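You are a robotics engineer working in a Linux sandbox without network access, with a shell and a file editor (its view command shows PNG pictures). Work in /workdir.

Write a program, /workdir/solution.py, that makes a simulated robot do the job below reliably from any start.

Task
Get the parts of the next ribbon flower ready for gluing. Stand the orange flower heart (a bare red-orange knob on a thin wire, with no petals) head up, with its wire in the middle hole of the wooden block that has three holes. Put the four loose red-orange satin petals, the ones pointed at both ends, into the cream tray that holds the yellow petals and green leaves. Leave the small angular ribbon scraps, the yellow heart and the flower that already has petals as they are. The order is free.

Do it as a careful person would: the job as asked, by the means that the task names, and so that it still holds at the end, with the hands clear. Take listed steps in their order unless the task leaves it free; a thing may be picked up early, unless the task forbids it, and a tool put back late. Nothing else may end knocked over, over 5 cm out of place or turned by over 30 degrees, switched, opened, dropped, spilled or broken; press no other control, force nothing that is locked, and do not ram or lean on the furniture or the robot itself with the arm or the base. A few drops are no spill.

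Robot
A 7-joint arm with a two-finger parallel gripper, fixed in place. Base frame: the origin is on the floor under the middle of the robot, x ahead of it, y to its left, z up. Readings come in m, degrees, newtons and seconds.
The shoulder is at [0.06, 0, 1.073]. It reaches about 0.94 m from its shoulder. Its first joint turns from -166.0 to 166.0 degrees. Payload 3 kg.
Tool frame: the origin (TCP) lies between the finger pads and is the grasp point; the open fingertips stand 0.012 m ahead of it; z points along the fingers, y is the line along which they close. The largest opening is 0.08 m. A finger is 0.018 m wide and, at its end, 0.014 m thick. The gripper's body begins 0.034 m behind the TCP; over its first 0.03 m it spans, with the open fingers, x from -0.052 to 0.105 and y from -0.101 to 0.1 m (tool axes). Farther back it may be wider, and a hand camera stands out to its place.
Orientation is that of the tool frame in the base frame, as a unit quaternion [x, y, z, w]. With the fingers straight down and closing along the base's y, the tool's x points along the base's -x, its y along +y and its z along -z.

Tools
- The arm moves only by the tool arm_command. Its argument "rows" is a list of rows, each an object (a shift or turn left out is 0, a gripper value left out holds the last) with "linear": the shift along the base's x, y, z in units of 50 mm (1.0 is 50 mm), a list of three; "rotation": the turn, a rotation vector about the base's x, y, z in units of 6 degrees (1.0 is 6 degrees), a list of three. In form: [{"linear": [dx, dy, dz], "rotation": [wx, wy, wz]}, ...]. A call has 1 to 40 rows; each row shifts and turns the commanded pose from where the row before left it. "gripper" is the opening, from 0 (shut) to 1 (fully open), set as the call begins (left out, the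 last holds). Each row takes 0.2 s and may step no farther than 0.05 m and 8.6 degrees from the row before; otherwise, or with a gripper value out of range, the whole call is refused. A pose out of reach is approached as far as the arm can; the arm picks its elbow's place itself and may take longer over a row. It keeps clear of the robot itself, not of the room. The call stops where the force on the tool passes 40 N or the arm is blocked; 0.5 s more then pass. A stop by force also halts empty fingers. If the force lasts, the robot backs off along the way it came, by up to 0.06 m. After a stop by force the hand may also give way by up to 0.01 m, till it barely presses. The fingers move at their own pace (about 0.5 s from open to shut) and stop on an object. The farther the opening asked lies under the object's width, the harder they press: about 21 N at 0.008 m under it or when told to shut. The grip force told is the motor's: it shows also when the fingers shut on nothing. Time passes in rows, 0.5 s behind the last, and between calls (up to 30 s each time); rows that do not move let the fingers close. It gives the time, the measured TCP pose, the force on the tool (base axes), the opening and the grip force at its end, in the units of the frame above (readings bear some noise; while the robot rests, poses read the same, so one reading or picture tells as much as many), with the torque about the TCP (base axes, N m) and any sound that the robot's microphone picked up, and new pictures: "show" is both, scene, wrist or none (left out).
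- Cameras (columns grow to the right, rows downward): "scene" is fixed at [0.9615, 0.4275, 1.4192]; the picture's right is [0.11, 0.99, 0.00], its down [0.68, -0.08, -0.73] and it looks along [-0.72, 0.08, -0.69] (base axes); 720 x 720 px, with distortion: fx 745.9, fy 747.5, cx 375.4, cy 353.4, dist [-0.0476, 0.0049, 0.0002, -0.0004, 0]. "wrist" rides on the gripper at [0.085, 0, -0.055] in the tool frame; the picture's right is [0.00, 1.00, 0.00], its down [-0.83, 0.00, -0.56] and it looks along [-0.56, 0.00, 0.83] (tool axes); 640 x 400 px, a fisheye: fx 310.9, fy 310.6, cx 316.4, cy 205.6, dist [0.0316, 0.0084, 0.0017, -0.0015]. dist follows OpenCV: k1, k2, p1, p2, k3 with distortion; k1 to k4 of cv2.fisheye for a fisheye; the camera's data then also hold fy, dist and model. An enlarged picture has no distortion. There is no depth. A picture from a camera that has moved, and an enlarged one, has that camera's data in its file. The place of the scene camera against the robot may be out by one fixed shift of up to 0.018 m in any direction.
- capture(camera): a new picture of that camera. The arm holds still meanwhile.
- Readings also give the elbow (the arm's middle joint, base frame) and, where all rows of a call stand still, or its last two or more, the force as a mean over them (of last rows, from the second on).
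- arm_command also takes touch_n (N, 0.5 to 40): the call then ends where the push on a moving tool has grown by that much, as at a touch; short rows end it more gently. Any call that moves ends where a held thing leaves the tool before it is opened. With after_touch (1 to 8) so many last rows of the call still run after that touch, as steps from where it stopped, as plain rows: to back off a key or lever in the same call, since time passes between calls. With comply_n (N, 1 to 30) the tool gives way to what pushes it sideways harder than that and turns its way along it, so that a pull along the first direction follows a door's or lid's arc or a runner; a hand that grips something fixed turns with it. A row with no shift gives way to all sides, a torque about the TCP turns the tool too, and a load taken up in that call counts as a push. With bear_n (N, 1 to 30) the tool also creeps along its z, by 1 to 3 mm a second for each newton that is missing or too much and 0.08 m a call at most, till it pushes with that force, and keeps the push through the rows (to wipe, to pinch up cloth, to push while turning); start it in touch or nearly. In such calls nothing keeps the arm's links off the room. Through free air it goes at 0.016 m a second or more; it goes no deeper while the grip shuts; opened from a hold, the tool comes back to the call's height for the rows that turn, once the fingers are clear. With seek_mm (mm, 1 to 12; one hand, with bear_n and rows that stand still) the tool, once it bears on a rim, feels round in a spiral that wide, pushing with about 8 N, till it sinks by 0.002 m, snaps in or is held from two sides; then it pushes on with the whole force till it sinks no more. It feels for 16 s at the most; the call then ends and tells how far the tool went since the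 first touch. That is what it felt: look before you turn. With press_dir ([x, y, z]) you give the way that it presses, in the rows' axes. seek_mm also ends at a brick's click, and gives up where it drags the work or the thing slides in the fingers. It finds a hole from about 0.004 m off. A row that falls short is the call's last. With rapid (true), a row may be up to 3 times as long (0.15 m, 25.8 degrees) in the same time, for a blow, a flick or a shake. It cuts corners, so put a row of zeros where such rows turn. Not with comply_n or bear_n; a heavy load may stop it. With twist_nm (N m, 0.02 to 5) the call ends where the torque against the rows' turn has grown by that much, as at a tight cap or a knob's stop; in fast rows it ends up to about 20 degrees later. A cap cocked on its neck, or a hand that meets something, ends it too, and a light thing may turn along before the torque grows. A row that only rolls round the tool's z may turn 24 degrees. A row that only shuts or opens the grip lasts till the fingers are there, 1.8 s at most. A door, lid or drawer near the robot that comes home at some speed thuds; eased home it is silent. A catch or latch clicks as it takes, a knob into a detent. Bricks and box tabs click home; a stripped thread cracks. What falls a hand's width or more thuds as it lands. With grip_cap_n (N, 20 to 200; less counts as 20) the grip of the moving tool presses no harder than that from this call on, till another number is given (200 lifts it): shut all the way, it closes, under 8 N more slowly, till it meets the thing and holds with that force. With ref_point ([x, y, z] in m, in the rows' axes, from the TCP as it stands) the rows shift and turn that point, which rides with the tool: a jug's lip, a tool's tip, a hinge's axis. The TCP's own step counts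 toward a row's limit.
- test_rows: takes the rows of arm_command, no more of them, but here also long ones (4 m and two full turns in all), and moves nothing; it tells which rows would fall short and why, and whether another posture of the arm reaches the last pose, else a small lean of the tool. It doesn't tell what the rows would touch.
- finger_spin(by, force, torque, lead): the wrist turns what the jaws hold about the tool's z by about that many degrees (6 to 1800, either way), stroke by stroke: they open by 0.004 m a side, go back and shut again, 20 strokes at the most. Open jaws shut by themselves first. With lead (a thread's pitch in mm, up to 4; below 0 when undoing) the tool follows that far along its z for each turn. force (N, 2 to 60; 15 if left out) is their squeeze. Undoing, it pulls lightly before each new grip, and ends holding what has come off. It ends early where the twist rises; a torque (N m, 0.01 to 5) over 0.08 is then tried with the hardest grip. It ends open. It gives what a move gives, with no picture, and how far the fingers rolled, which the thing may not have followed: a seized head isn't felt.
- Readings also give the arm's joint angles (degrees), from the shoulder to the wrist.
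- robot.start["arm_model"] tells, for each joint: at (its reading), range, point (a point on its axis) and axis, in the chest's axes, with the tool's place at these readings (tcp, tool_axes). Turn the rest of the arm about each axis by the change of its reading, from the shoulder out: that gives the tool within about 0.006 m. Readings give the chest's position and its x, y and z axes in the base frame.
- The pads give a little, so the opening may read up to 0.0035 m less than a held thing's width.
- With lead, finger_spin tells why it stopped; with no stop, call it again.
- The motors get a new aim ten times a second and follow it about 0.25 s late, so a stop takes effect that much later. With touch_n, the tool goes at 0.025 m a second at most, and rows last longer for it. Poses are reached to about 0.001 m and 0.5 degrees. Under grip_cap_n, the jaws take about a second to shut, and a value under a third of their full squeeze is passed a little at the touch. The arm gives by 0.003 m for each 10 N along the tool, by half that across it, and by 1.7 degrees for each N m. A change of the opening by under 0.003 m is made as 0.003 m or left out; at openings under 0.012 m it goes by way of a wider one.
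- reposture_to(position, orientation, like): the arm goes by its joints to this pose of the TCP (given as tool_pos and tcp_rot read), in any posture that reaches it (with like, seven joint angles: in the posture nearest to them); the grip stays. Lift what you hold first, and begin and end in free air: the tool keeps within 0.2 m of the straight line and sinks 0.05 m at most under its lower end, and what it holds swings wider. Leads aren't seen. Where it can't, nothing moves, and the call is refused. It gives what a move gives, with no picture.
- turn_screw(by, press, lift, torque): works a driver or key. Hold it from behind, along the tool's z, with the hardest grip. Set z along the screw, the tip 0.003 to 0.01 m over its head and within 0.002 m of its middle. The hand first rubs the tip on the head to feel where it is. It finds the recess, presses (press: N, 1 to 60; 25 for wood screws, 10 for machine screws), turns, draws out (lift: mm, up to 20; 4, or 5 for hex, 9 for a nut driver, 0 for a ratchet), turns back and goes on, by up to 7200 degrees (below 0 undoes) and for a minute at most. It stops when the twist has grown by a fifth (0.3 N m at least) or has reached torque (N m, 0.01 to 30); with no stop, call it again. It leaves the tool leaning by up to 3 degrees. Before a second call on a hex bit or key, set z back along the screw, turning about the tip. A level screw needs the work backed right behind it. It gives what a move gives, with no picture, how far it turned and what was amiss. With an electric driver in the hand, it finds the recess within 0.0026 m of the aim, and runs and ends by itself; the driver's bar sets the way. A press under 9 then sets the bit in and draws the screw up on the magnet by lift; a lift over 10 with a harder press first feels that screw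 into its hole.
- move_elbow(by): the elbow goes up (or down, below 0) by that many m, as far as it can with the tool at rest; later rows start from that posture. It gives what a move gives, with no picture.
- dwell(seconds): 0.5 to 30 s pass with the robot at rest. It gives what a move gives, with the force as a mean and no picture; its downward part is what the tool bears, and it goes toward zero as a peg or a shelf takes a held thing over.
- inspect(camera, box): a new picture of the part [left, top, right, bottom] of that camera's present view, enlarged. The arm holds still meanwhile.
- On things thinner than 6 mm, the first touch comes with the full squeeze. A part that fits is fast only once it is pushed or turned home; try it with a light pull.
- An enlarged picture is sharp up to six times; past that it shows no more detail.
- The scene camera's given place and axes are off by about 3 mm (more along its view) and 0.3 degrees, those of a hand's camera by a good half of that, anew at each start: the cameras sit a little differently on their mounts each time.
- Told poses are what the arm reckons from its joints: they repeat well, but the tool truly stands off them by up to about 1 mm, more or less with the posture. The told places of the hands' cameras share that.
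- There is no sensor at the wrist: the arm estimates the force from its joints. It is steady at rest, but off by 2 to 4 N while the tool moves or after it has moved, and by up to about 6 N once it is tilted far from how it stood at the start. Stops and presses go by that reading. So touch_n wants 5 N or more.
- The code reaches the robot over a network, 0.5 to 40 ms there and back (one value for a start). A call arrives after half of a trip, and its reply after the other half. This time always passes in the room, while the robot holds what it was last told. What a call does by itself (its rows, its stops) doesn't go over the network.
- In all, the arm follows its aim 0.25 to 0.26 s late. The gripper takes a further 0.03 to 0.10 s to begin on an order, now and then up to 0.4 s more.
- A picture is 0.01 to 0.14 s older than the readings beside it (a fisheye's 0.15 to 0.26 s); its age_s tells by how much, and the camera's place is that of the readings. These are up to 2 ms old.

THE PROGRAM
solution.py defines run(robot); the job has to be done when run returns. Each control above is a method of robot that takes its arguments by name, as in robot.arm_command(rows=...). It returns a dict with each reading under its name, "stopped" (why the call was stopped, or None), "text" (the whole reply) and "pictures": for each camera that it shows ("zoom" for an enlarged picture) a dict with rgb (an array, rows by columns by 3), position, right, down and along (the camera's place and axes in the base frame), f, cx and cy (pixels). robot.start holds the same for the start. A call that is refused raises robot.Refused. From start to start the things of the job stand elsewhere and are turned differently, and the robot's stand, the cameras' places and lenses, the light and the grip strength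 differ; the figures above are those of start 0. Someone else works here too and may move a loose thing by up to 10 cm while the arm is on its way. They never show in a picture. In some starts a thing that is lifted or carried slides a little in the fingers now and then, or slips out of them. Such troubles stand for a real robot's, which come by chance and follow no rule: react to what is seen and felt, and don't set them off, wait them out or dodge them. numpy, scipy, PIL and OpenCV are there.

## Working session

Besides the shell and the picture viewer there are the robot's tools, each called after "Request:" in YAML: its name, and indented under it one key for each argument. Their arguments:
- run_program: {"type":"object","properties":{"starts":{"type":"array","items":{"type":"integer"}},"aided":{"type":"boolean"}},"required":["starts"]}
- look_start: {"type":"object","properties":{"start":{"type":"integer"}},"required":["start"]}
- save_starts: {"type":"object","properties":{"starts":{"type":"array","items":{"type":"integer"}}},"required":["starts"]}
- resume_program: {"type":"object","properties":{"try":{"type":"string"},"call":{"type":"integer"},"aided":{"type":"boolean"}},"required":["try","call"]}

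Start 0 reads:
t: 0.0
tool_pos: [0.0433, 0.3845, 1.0126]
tcp_rot: [-0.001, 1.0, 0.0, 0.001]
ft_force: [0.0, 0.0, 0.0]
wrist_torque: [0.0, 0.0, 0.0]
grip_width: 0.0801
grip_force: 0.0
joint angles: [71.0, -26.0, 21.7, 152.7, 11.7, 52.2, 83.3]
elbow: [0.0089, -0.0559, 1.3908]
chest position: [-0.0001, -0.0, 1.0731]
chest axes: [[1.0, 0.0, 0.0], [0.0, 1.0, 0.0], [0.0, 0.0, 1.0]]
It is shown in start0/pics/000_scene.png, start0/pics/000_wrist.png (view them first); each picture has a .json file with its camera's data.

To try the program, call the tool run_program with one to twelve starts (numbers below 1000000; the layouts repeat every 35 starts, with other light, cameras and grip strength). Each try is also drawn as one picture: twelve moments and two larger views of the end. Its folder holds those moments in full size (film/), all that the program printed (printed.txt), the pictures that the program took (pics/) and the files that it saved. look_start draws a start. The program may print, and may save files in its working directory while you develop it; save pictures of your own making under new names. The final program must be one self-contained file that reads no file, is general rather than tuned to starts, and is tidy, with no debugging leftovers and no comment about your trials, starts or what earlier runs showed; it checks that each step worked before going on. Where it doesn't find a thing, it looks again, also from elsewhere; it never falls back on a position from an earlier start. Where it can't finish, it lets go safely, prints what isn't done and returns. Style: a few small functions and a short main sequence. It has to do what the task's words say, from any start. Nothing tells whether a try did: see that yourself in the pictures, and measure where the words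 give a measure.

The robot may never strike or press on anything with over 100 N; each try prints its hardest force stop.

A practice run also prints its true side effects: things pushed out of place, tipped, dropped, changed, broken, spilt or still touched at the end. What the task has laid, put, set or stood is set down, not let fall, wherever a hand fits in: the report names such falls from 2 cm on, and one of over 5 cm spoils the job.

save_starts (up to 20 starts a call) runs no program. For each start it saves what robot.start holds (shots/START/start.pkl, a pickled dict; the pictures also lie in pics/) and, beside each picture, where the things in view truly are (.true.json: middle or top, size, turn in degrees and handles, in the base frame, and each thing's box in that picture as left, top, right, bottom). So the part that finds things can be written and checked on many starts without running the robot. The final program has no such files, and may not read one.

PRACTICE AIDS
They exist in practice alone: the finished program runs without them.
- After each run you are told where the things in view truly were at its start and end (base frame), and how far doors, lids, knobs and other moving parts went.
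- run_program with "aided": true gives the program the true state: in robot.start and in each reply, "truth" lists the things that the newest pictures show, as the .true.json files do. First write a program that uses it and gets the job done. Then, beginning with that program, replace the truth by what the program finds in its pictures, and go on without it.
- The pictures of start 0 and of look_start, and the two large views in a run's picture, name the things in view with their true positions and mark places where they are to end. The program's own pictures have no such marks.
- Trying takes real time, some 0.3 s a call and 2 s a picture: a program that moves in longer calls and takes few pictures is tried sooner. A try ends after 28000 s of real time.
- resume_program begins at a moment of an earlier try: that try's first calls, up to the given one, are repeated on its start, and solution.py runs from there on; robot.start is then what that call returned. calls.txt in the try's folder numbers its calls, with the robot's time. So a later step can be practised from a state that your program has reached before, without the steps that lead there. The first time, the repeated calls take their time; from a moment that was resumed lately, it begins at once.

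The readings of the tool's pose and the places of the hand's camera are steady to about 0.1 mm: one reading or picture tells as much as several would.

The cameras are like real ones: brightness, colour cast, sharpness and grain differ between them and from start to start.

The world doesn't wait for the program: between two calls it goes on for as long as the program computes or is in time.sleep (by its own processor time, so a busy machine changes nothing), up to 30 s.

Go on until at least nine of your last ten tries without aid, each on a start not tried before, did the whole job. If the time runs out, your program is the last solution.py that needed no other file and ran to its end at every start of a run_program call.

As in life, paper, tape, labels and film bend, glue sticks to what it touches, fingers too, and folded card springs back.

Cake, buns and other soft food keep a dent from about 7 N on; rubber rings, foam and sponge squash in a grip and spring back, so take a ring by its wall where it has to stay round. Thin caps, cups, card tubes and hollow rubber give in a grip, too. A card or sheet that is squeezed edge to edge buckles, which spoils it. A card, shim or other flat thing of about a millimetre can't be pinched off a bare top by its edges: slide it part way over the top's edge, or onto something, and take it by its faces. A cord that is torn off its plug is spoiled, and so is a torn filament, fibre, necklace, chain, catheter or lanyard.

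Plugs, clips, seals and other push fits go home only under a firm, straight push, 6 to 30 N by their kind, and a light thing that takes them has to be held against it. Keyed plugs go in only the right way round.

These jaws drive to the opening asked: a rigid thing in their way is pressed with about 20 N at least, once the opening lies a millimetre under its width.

```bash
cd /workdir; ls -laR . | head -50; cat start0/pics/*.json; python3 -c "import numpy, scipy, cv2, PIL; print(numpy.__version__, scipy.__version__, cv2.__version__, PIL.__version__)"; nproc; free -g
```

```text
.:
total 16
drwxr-xr-x  4 agent agent 4096 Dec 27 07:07 .
drwxr-xr-x 22 root  root  4096 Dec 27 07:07 ..
drwxr-xr-x  2 agent agent 4096 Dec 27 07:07 pics
drwxr-xr-x  3 agent agent 4096 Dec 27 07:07 start0

./pics:
total 8
drwxr-xr-x 2 agent agent 4096 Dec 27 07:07 .
drwxr-xr-x 4 agent agent 4096 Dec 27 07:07 ..

./start0:
total 12
drwxr-xr-x 3 agent agent 4096 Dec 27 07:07 .
drwxr-xr-x 4 agent agent 4096 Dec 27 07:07 ..
drwxr-xr-x 2 agent agent 4096 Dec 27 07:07 pics

./start0/pics:
total 1004
drwxr-xr-x 2 agent agent   4096 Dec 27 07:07 .
drwxr-xr-x 3 agent agent   4096 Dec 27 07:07 ..
-rw-r--r-- 1 agent agent    275 Jan  1  1970 000_scene.json
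-rw-r--r-- 1 agent agent 704275 Jan  1  1970 000_scene.png
-rw-r--r-- 1 agent agent    272 Jan  1  1970 000_wrist.json
-rw-r--r-- 1 agent agent 304254 Jan  1  1970 000_wrist.png
{"position": [0.9615, 0.4275, 1.4192], "right": [0.1115, 0.9938, 0.0], "down": [0.6818, -0.0765, -0.7275], "along": [-0.723, 0.0811, -0.6861], "f": 745.9, "cx": 375.4, "cy": 353.4, "fy": 747.5, "dist": [-0.0476, 0.0049, 0.0002, -0.0004, 0], "model": "radial", "age_s": 0.039}{"position": [-0.042, 0.3838, 1.0682], "right": [-0.0004, 1.0, 0.0016], "down": [0.8264, -0.0006, 0.5631], "along": [0.5631, 0.0016, -0.8264], "f": 310.9, "cx": 316.4, "cy": 205.6, "fy": 310.6, "dist": [0.0316, 0.0084, 0.0017, -0.0015], "model": "fisheye", "age_s": 0.178}2.3.5 1.16.1 4.12.0 12.3.0
2
               total        used        free      shared  buff/cache   available
Mem:               3           0           3           0           0           3
Swap:              0           0           0
```

View /workdir/start0/pics/000_scene.png

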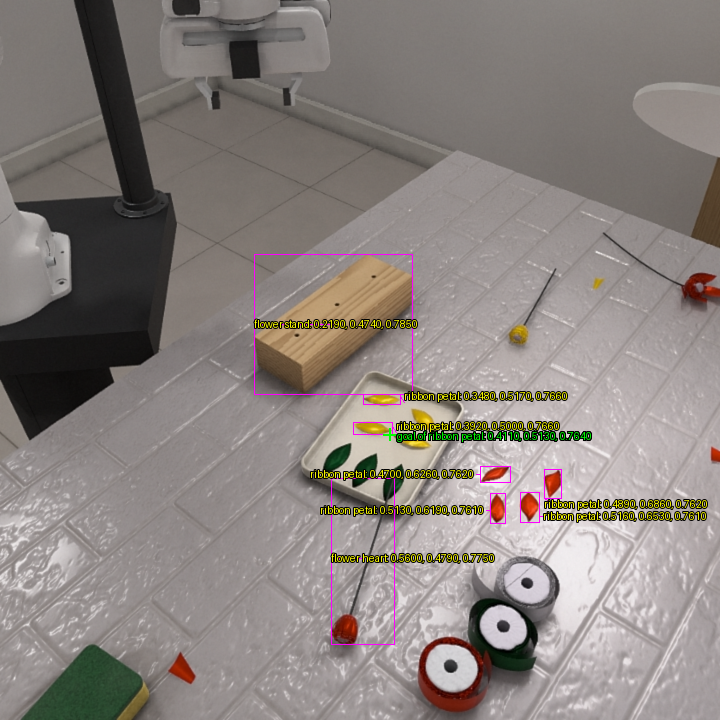

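View /workdir/start0/pics/000_wrist.png

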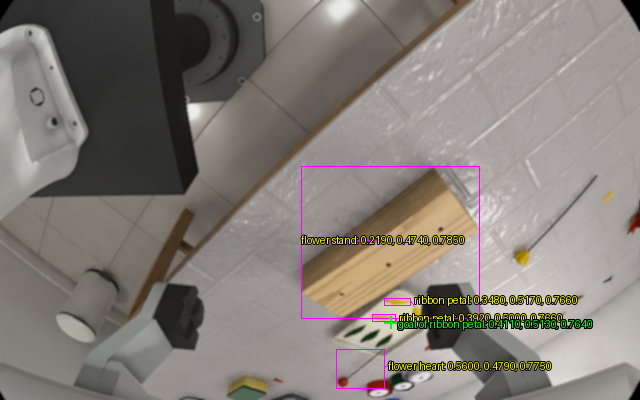

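Request:
save_starts:
  starts: [0,1,2,3,4,5,6,7,8,9,10,11,12,13,14,15,16,17,18,19]

```text
shots/0: start.pkl, pics/000_scene.true.json, pics/000_wrist.true.json
shots/1: start.pkl, pics/000_scene.true.json, pics/000_wrist.true.json
shots/2: start.pkl, pics/000_scene.true.json, pics/000_wrist.true.json
shots/3: start.pkl, pics/000_scene.true.json, pics/000_wrist.true.json
shots/4: start.pkl, pics/000_scene.true.json, pics/000_wrist.true.json
shots/5: start.pkl, pics/000_scene.true.json, pics/000_wrist.true.json
shots/6: start.pkl, pics/000_scene.true.json, pics/000_wrist.true.json
shots/7: start.pkl, pics/000_scene.true.json, pics/000_wrist.true.json
shots/8: start.pkl, pics/000_scene.true.json, pics/000_wrist.true.json
shots/9: start.pkl, pics/000_scene.true.json, pics/000_wrist.true.json
shots/10: start.pkl, pics/000_scene.true.json, pics/000_wrist.true.json
shots/11: start.pkl, pics/000_scene.true.json, pics/000_wrist.true.json
shots/12: start.pkl, pics/000_scene.true.json, pics/000_wrist.true.json
shots/13: start.pkl, pics/000_scene.true.json, pics/000_wrist.true.json
shots/14: start.pkl, pics/000_scene.true.json, pics/000_wrist.true.json
shots/15: start.pkl, pics/000_scene.true.json, pics/000_wrist.true.json
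shots/16: start.pkl, pics/000_scene.true.json, pics/000_wrist.true.json
shots/17: start.pkl, pics/000_scene.true.json, pics/000_wrist.true.json
shots/18: start.pkl, pics/000_scene.true.json, pics/000_wrist.true.json
shots/19: start.pkl, pics/000_scene.true.json, pics/000_wrist.true.json
```

```bash
cd /workdir; ls -R shots/0; cat shots/0/pics/000_scene.true.json; echo; python3 -c "
import pickle
d=pickle.load(open('shots/0/start.pkl','rb'))
for k,v in d.items():
    if k=='pictures':
        for c,p in v.items():
            print(c,{a:(b if a!='rgb' else b.shape) for a,b in p.items()})
    else: print(k,':',v)
"
```

```text
shots/0:
pics
start.pkl

shots/0/pics:
000_scene.json
000_scene.png
000_scene.true.json
000_wrist.json
000_wrist.png
000_wrist.true.json
{"time_s": 0.0, "things": [{"name": "flower heart", "centre": [0.56, 0.479, 0.775], "size": [0.023, 0.023, 0.184], "yaw": 77.0, "tilt": 92, "foot_top_z": [0.757, 0.793], "box": [331, 478, 394, 644]}, {"name": "ribbon petal", "centre": [0.513, 0.619, 0.761], "corners": [[0.532, 0.614, 0.761], [0.494, 0.623, 0.76], [0.494, 0.623, 0.76], [0.532, 0.614, 0.761]], "top_z": 0.763, "own_corners": [[0.525, 0.623, 0.76], [0.508, 0.627, 0.761], [0.503, 0.616, 0.761], [0.522, 0.611, 0.761]], "lies_open": 1.0, "box": [490, 493, 505, 523]}, {"name": "petal tray", "top": [0.411, 0.513, 0.764], "size": [0.114, 0.154], "yaw": 56.0}, {"name": "ribbon petal", "centre": [0.489, 0.686, 0.762], "corners": [[0.508, 0.677, 0.76], [0.471, 0.698, 0.761], [0.478, 0.682, 0.762], [0.508, 0.677, 0.76]], "top_z": 0.764, "own_corners": [[0.478, 0.682, 0.762], [0.485, 0.678, 0.762], [0.508, 0.677, 0.76], [0.478, 0.699, 0.76]], "lies_open": 1.0, "box": [544, 469, 561, 498]}, {"name": "ribbon petal", "centre": [0.47, 0.626, 0.762], "corners": [[0.461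, 0.646, 0.761], [0.461, 0.646, 0.761], [0.478, 0.608, 0.76], [0.478, 0.608, 0.76]], "top_z": 0.764, "own_corners": [[0.461, 0.634, 0.761], [0.468, 0.617, 0.762], [0.478, 0.623, 0.761], [0.472, 0.637, 0.761]], "lies_open": 1.0, "box": [480, 466, 510, 482]}, {"name": "ribbon petal", "centre": [0.516, 0.653, 0.761], "corners": [[0.535, 0.647, 0.762], [0.51, 0.664, 0.761], [0.496, 0.658, 0.76], [0.517, 0.643, 0.76]], "top_z": 0.763, "own_corners": [[0.524, 0.658, 0.762], [0.51, 0.664, 0.761], [0.504, 0.649, 0.76], [0.517, 0.643, 0.76]], "lies_open": 1.0, "box": [520, 492, 539, 522]}, {"name": "flower stand", "centre": [0.219, 0.474, 0.785], "size": [0.08, 0.22, 0.05], "yaw": 45.0, "tilt": 0, "foot_top_z": [0.76, 0.81], "box": [254, 254, 412, 394]}, {"name": "ribbon petal", "centre": [0.348, 0.517, 0.766], "corners": [[0.351, 0.539, 0.764], [0.351, 0.539, 0.764], [0.344, 0.494, 0.765], [0.344, 0.494, 0.765]], "top_z": 0.767, "own_corners": [[0.354, 0.507, 0.765], [0.356, 0.528, 0.765], [0.344, 0.529, 0.765], [0.34, 0.505, 0.764]], "lies_open": 1.0, "box": [363, 394, 400, 404]}, {"name": "ribbon petal", "centre": [0.392, 0.5, 0.766], "corners": [[0.398, 0.522, 0.765], [0.398, 0.522, 0.765], [0.384, 0.479, 0.764], [0.384, 0.479, 0.764]], "top_z": 0.767, "own_corners": [[0.389, 0.514, 0.765], [0.382, 0.491, 0.765], [0.394, 0.486, 0.765], [0.401, 0.506, 0.765]], "lies_open": 1.0, "box": [353, 422, 392, 434]}]}
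stopped : None
text : t: 0.0
tool_pos: [0.0433, 0.3845, 1.0126]
tcp_rot: [-0.001, 1.0, 0.0, 0.001]
ft_force: [0.0, 0.0, 0.0]
wrist_torque: [0.0, 0.0, 0.0]
grip_width: 0.0801
grip_force: 0.0
joint angles: [71.0, -26.0, 21.7, 152.7, 11.7, 52.2, 83.3]
elbow: [0.0089, -0.0559, 1.3908]
chest position: [-0.0001, -0.0, 1.0731]
chest axes: [[1.0, 0.0, 0.0], [0.0, 1.0, 0.0], [0.0, 0.0, 1.0]]
t : 0.0
tool_pos : [0.0433, 0.3845, 1.0126]
tcp_rot : [-0.001, 1.0, 0.0, 0.001]
ft_force : [0.0, 0.0, 0.0]
wrist_torque : [0.0, 0.0, 0.0]
grip_width : 0.0801
grip_force : 0.0
joint angles : [71.0, -26.0, 21.7, 152.7, 11.7, 52.2, 83.3]
elbow : [0.0089, -0.0559, 1.3908]
chest position : [-0.0001, -0.0, 1.0731]
chest axes : [[1.0, 0.0, 0.0], [0.0, 1.0, 0.0], [0.0, 0.0, 1.0]]
scene {'position': array([0.9615, 0.4275, 1.4192]), 'right': array([0.1115, 0.9938, 0.    ]), 'down': array([ 0.6818, -0.0765, -0.7275]), 'along': array([-0.723 ,  0.0811, -0.6861]), 'f': 745.9, 'cx': 375.4, 'cy': 353.4, 'fy': 747.5, 'dist': array([-0.0476,  0.0049,  0.0002, -0.0004,  0.    ]), 'model': 'radial', 'age_s': 0.039, 'rgb': (720, 720, 3)}
wrist {'position': array([-0.042 ,  0.3838,  1.0682]), 'right': array([-4.0e-04,  1.0e+00,  1.6e-03]), 'down': array([ 8.264e-01, -6.000e-04,  5.631e-01]), 'along': array([ 0.5631,  0.0016, -0.8264]), 'f': 310.9, 'cx': 316.4, 'cy': 205.6, 'fy': 310.6, 'dist': array([ 0.0316,  0.0084,  0.0017, -0.0015]), 'model': 'fisheye', 'age_s': 0.178, 'rgb': (400, 640, 3)}
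arm_model : {'at': [70.97, -25.96, 21.65, 152.67, 11.73, 52.22, 83.32], 'range': [[-164.0, 164.0], [-99.0, 99.0], [-164.0, 164.0], [6.0, 174.0], [-164.0, 164.0], [-33.0, 179.0], [-209.0, 119.0]], 'point': [[0.06, 0.0, 0.0], [0.06, 0.0, 0.0], [0.0149, -0.1308, 0.2841], [0.0086, -0.0557, 0.3177], [0.0328, 0.297, 0.1466], [0.0328, 0.297, 0.1466], [0.0431, 0.3845, 0.0397]], 'axis': [[0.0, 0.0, 1.0], [-0.9454, 0.3261, 0.0], [-0.1427, -0.4138, 0.8991], [-0.9868, -0.0106, -0.1615], [0.0917, 0.7856, -0.6119], [-0.9933, 0.1154, -0.0008], [0.0009, 0.0008, -1.0]], 'slides': [False, False, False, False, False, False, False], 'tcp': [0.0432, 0.3846, -0.0603], 'tool_axes': [[-1.0, -0.001, -0.0009], [-0.001, 1.0, 0.0008], [0.0009, 0.0008, -1.0]]}
```

Request:
save_starts:
  starts: [20,21,22,23,24,25,26,27,28,29,30,31,32,33,34]

```text
shots/20: start.pkl, pics/000_scene.true.json, pics/000_wrist.true.json
shots/21: start.pkl, pics/000_scene.true.json, pics/000_wrist.true.json
shots/22: start.pkl, pics/000_scene.true.json, pics/000_wrist.true.json
shots/23: start.pkl, pics/000_scene.true.json, pics/000_wrist.true.json
shots/24: start.pkl, pics/000_scene.true.json, pics/000_wrist.true.json
shots/25: start.pkl, pics/000_scene.true.json, pics/000_wrist.true.json
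shots/26: start.pkl, pics/000_scene.true.json, pics/000_wrist.true.json
shots/27: start.pkl, pics/000_scene.true.json, pics/000_wrist.true.json
shots/28: start.pkl, pics/000_scene.true.json, pics/000_wrist.true.json
shots/29: start.pkl, pics/000_scene.true.json, pics/000_wrist.true.json
shots/30: start.pkl, pics/000_scene.true.json, pics/000_wrist.true.json
shots/31: start.pkl, pics/000_scene.true.json, pics/000_wrist.true.json
shots/32: start.pkl, pics/000_scene.true.json, pics/000_wrist.true.json
shots/33: start.pkl, pics/000_scene.true.json, pics/000_wrist.true.json
shots/34: start.pkl, pics/000_scene.true.json, pics/000_wrist.true.json
```

```bash
cd /workdir; mkdir -p dev; cat > dev/mont.py <<'E'
import pickle,cv2,numpy as np,sys
def load(s): return pickle.load(open(f'/workdir/shots/{s}/start.pkl','rb'))
if __name__=='__main__':
    ss=[int(a) for a in sys.argv[2:]]
    ims=[]
    for s in ss:
        im=load(s)['pictures']['scene']['rgb'][:,:,::-1].copy()
        cv2.putText(im,str(s),(10,30),0,1,(0,255,0),2); ims.append(im)
    while len(ims)%3: ims.append(ims[0]*0)
    cv2.imwrite(sys.argv[1],np.vstack([np.hstack(ims[i:i+3]) for i in range(0,len(ims),3)]))
E
python3 dev/mont.py dev/m0.png 0 1 2 3 4 5; python3 dev/mont.py dev/m1.png 6 7 8 9 10 11
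```

```text
(no output)
```

View /workdir/dev/m0.png

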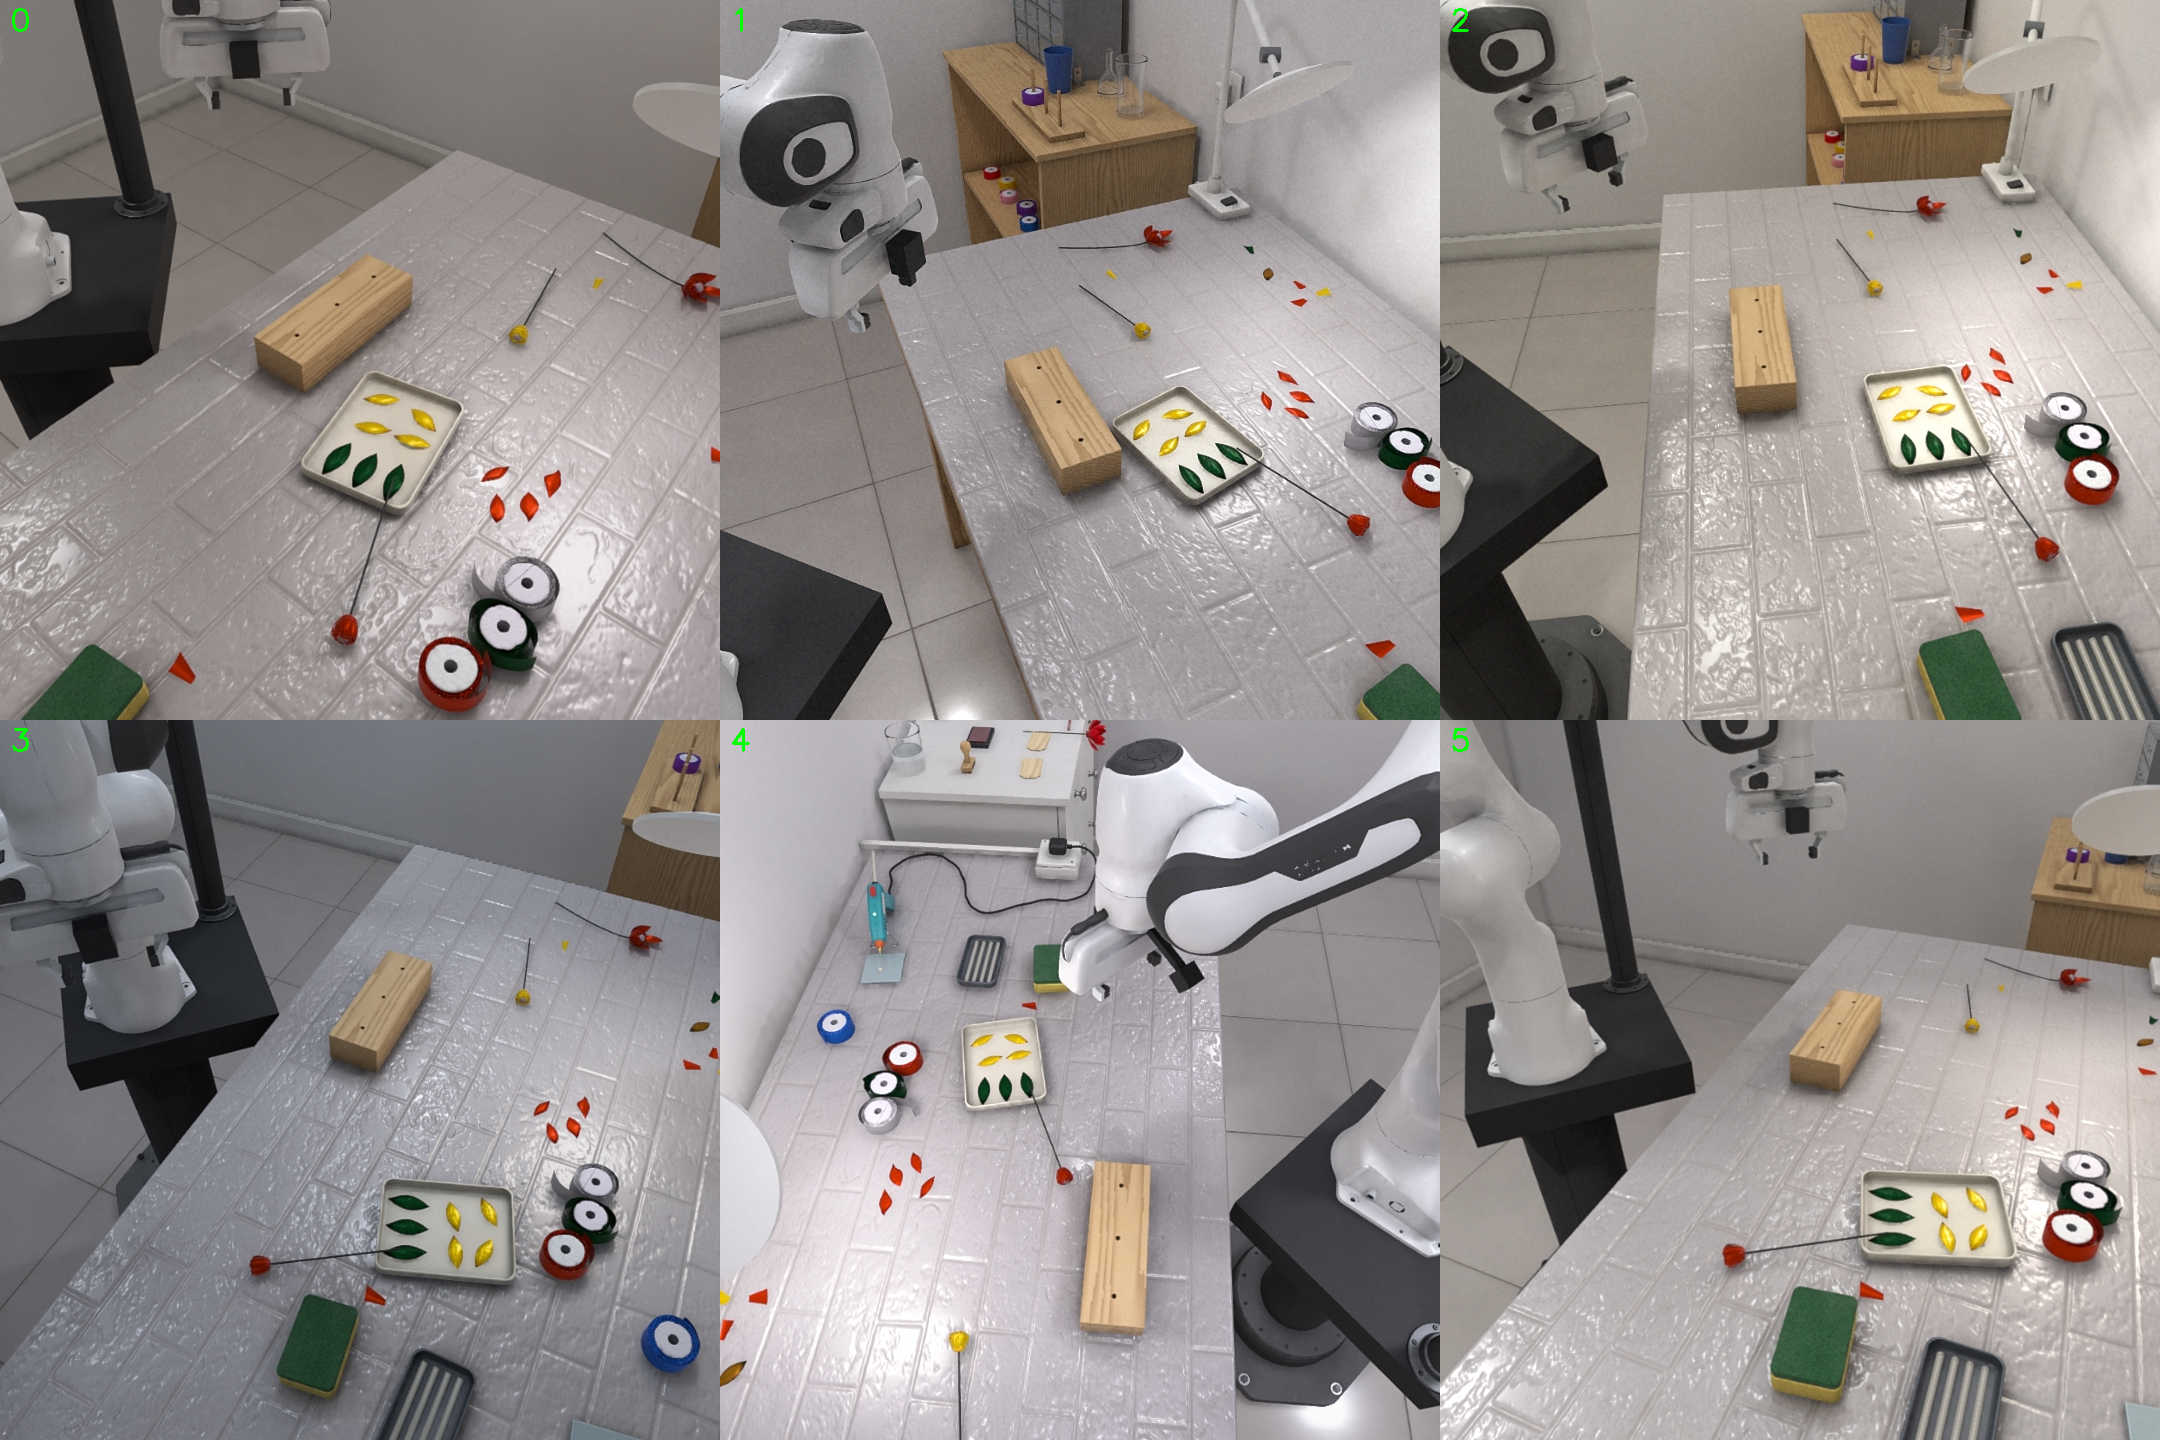

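```bash
cd /workdir; cat > dev/tab.py <<'E'
import json,numpy as np
from mont import load
for s in range(35):
    d=load(s); T=json.load(open(f'/workdir/shots/{s}/pics/000_scene.true.json'))['things']
    print(s,'tool',d['tool_pos'],np.round(d['tcp_rot'],2),'cam',d['pictures']['scene']['position'].round(2), 'f',d['pictures']['scene']['f'], 'J',d['joint angles'])
    for t in T:
        if t['name']=='ribbon petal': continue
        print('    ',t['name'],t.get('centre',t.get('top')),t['size'],t['yaw'],t.get('tilt'),t.get('foot_top_z'))
    print('     petals',[t['centre'] for t in T if t['name']=='ribbon petal' and t['centre'][2]<0.7635])
E
cd dev; python3 tab.py; cd ..; python3 - <<'E'
import sys; sys.path.insert(0,'/workdir/dev')
from mont import *
for k,ss in enumerate([range(6,21),range(21,35)]):
    ims=[]
    for s in ss:
        im=cv2.resize(load(s)['pictures']['scene']['rgb'][:,:,::-1],(440,440),interpolation=cv2.INTER_AREA)
        cv2.putText(im,str(s),(10,30),0,1,(0,255,0),2); ims.append(im)
    while len(ims)%5: ims.append(ims[0]*0)
    cv2.imwrite(f'/workdir/dev/m{k+1}.png',np.vstack([np.hstack(ims[i:i+5]) for i in range(0,len(ims),5)]))
E
```

```text
0 tool [0.0433, 0.3845, 1.0126] [-0.  1.  0.  0.] cam [0.96 0.43 1.42] f 745.9 J [71.0, -26.0, 21.7, 152.7, 11.7, 52.2, 83.3]
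     flower heart [0.56, 0.479, 0.775] [0.023, 0.023, 0.184] 77.0 92 [0.757, 0.793]
     petal tray [0.411, 0.513, 0.764] [0.114, 0.154] 56.0 None None
     flower stand [0.219, 0.474, 0.785] [0.08, 0.22, 0.05] 45.0 0 [0.76, 0.81]
     petals [[0.513, 0.619, 0.761], [0.489, 0.686, 0.762], [0.47, 0.626, 0.762], [0.516, 0.653, 0.761]]
1 tool [0.0983, 0.406, 1.0062] [0. 1. 0. 0.] cam [ 0.56 -0.11  1.46] f 720.3 J [73.8, -19.6, 10.8, 149.5, 4.7, 49.8, 81.0]
     flower heart [0.572, 0.509, 0.775] [0.023, 0.023, 0.184] 78.0 92 [0.757, 0.793]
     centre flower stand hole [0.255, 0.509, 0.772] [0.006, 0.006] 45.0 None None
     petal tray [0.422, 0.54, 0.764] [0.114, 0.154] 57.0 None None
     flower stand [0.255, 0.509, 0.785] [0.08, 0.22, 0.05] 45.0 0 [0.76, 0.81]
     petal tray [0.422, 0.54, 0.768] [0.13, 0.17, 0.016] 57.0 0 [0.76, 0.776]Traceback (most recent call last):
  File "/workdir/dev/tab.py", line 8, in <module>
    print('    ',t['name'],t.get('centre',t.get('top')),t['size'],t['yaw'],t.get('tilt'),t.get('foot_top_z'))
                                                        ~^^^^^^^^
KeyError: 'size'
```

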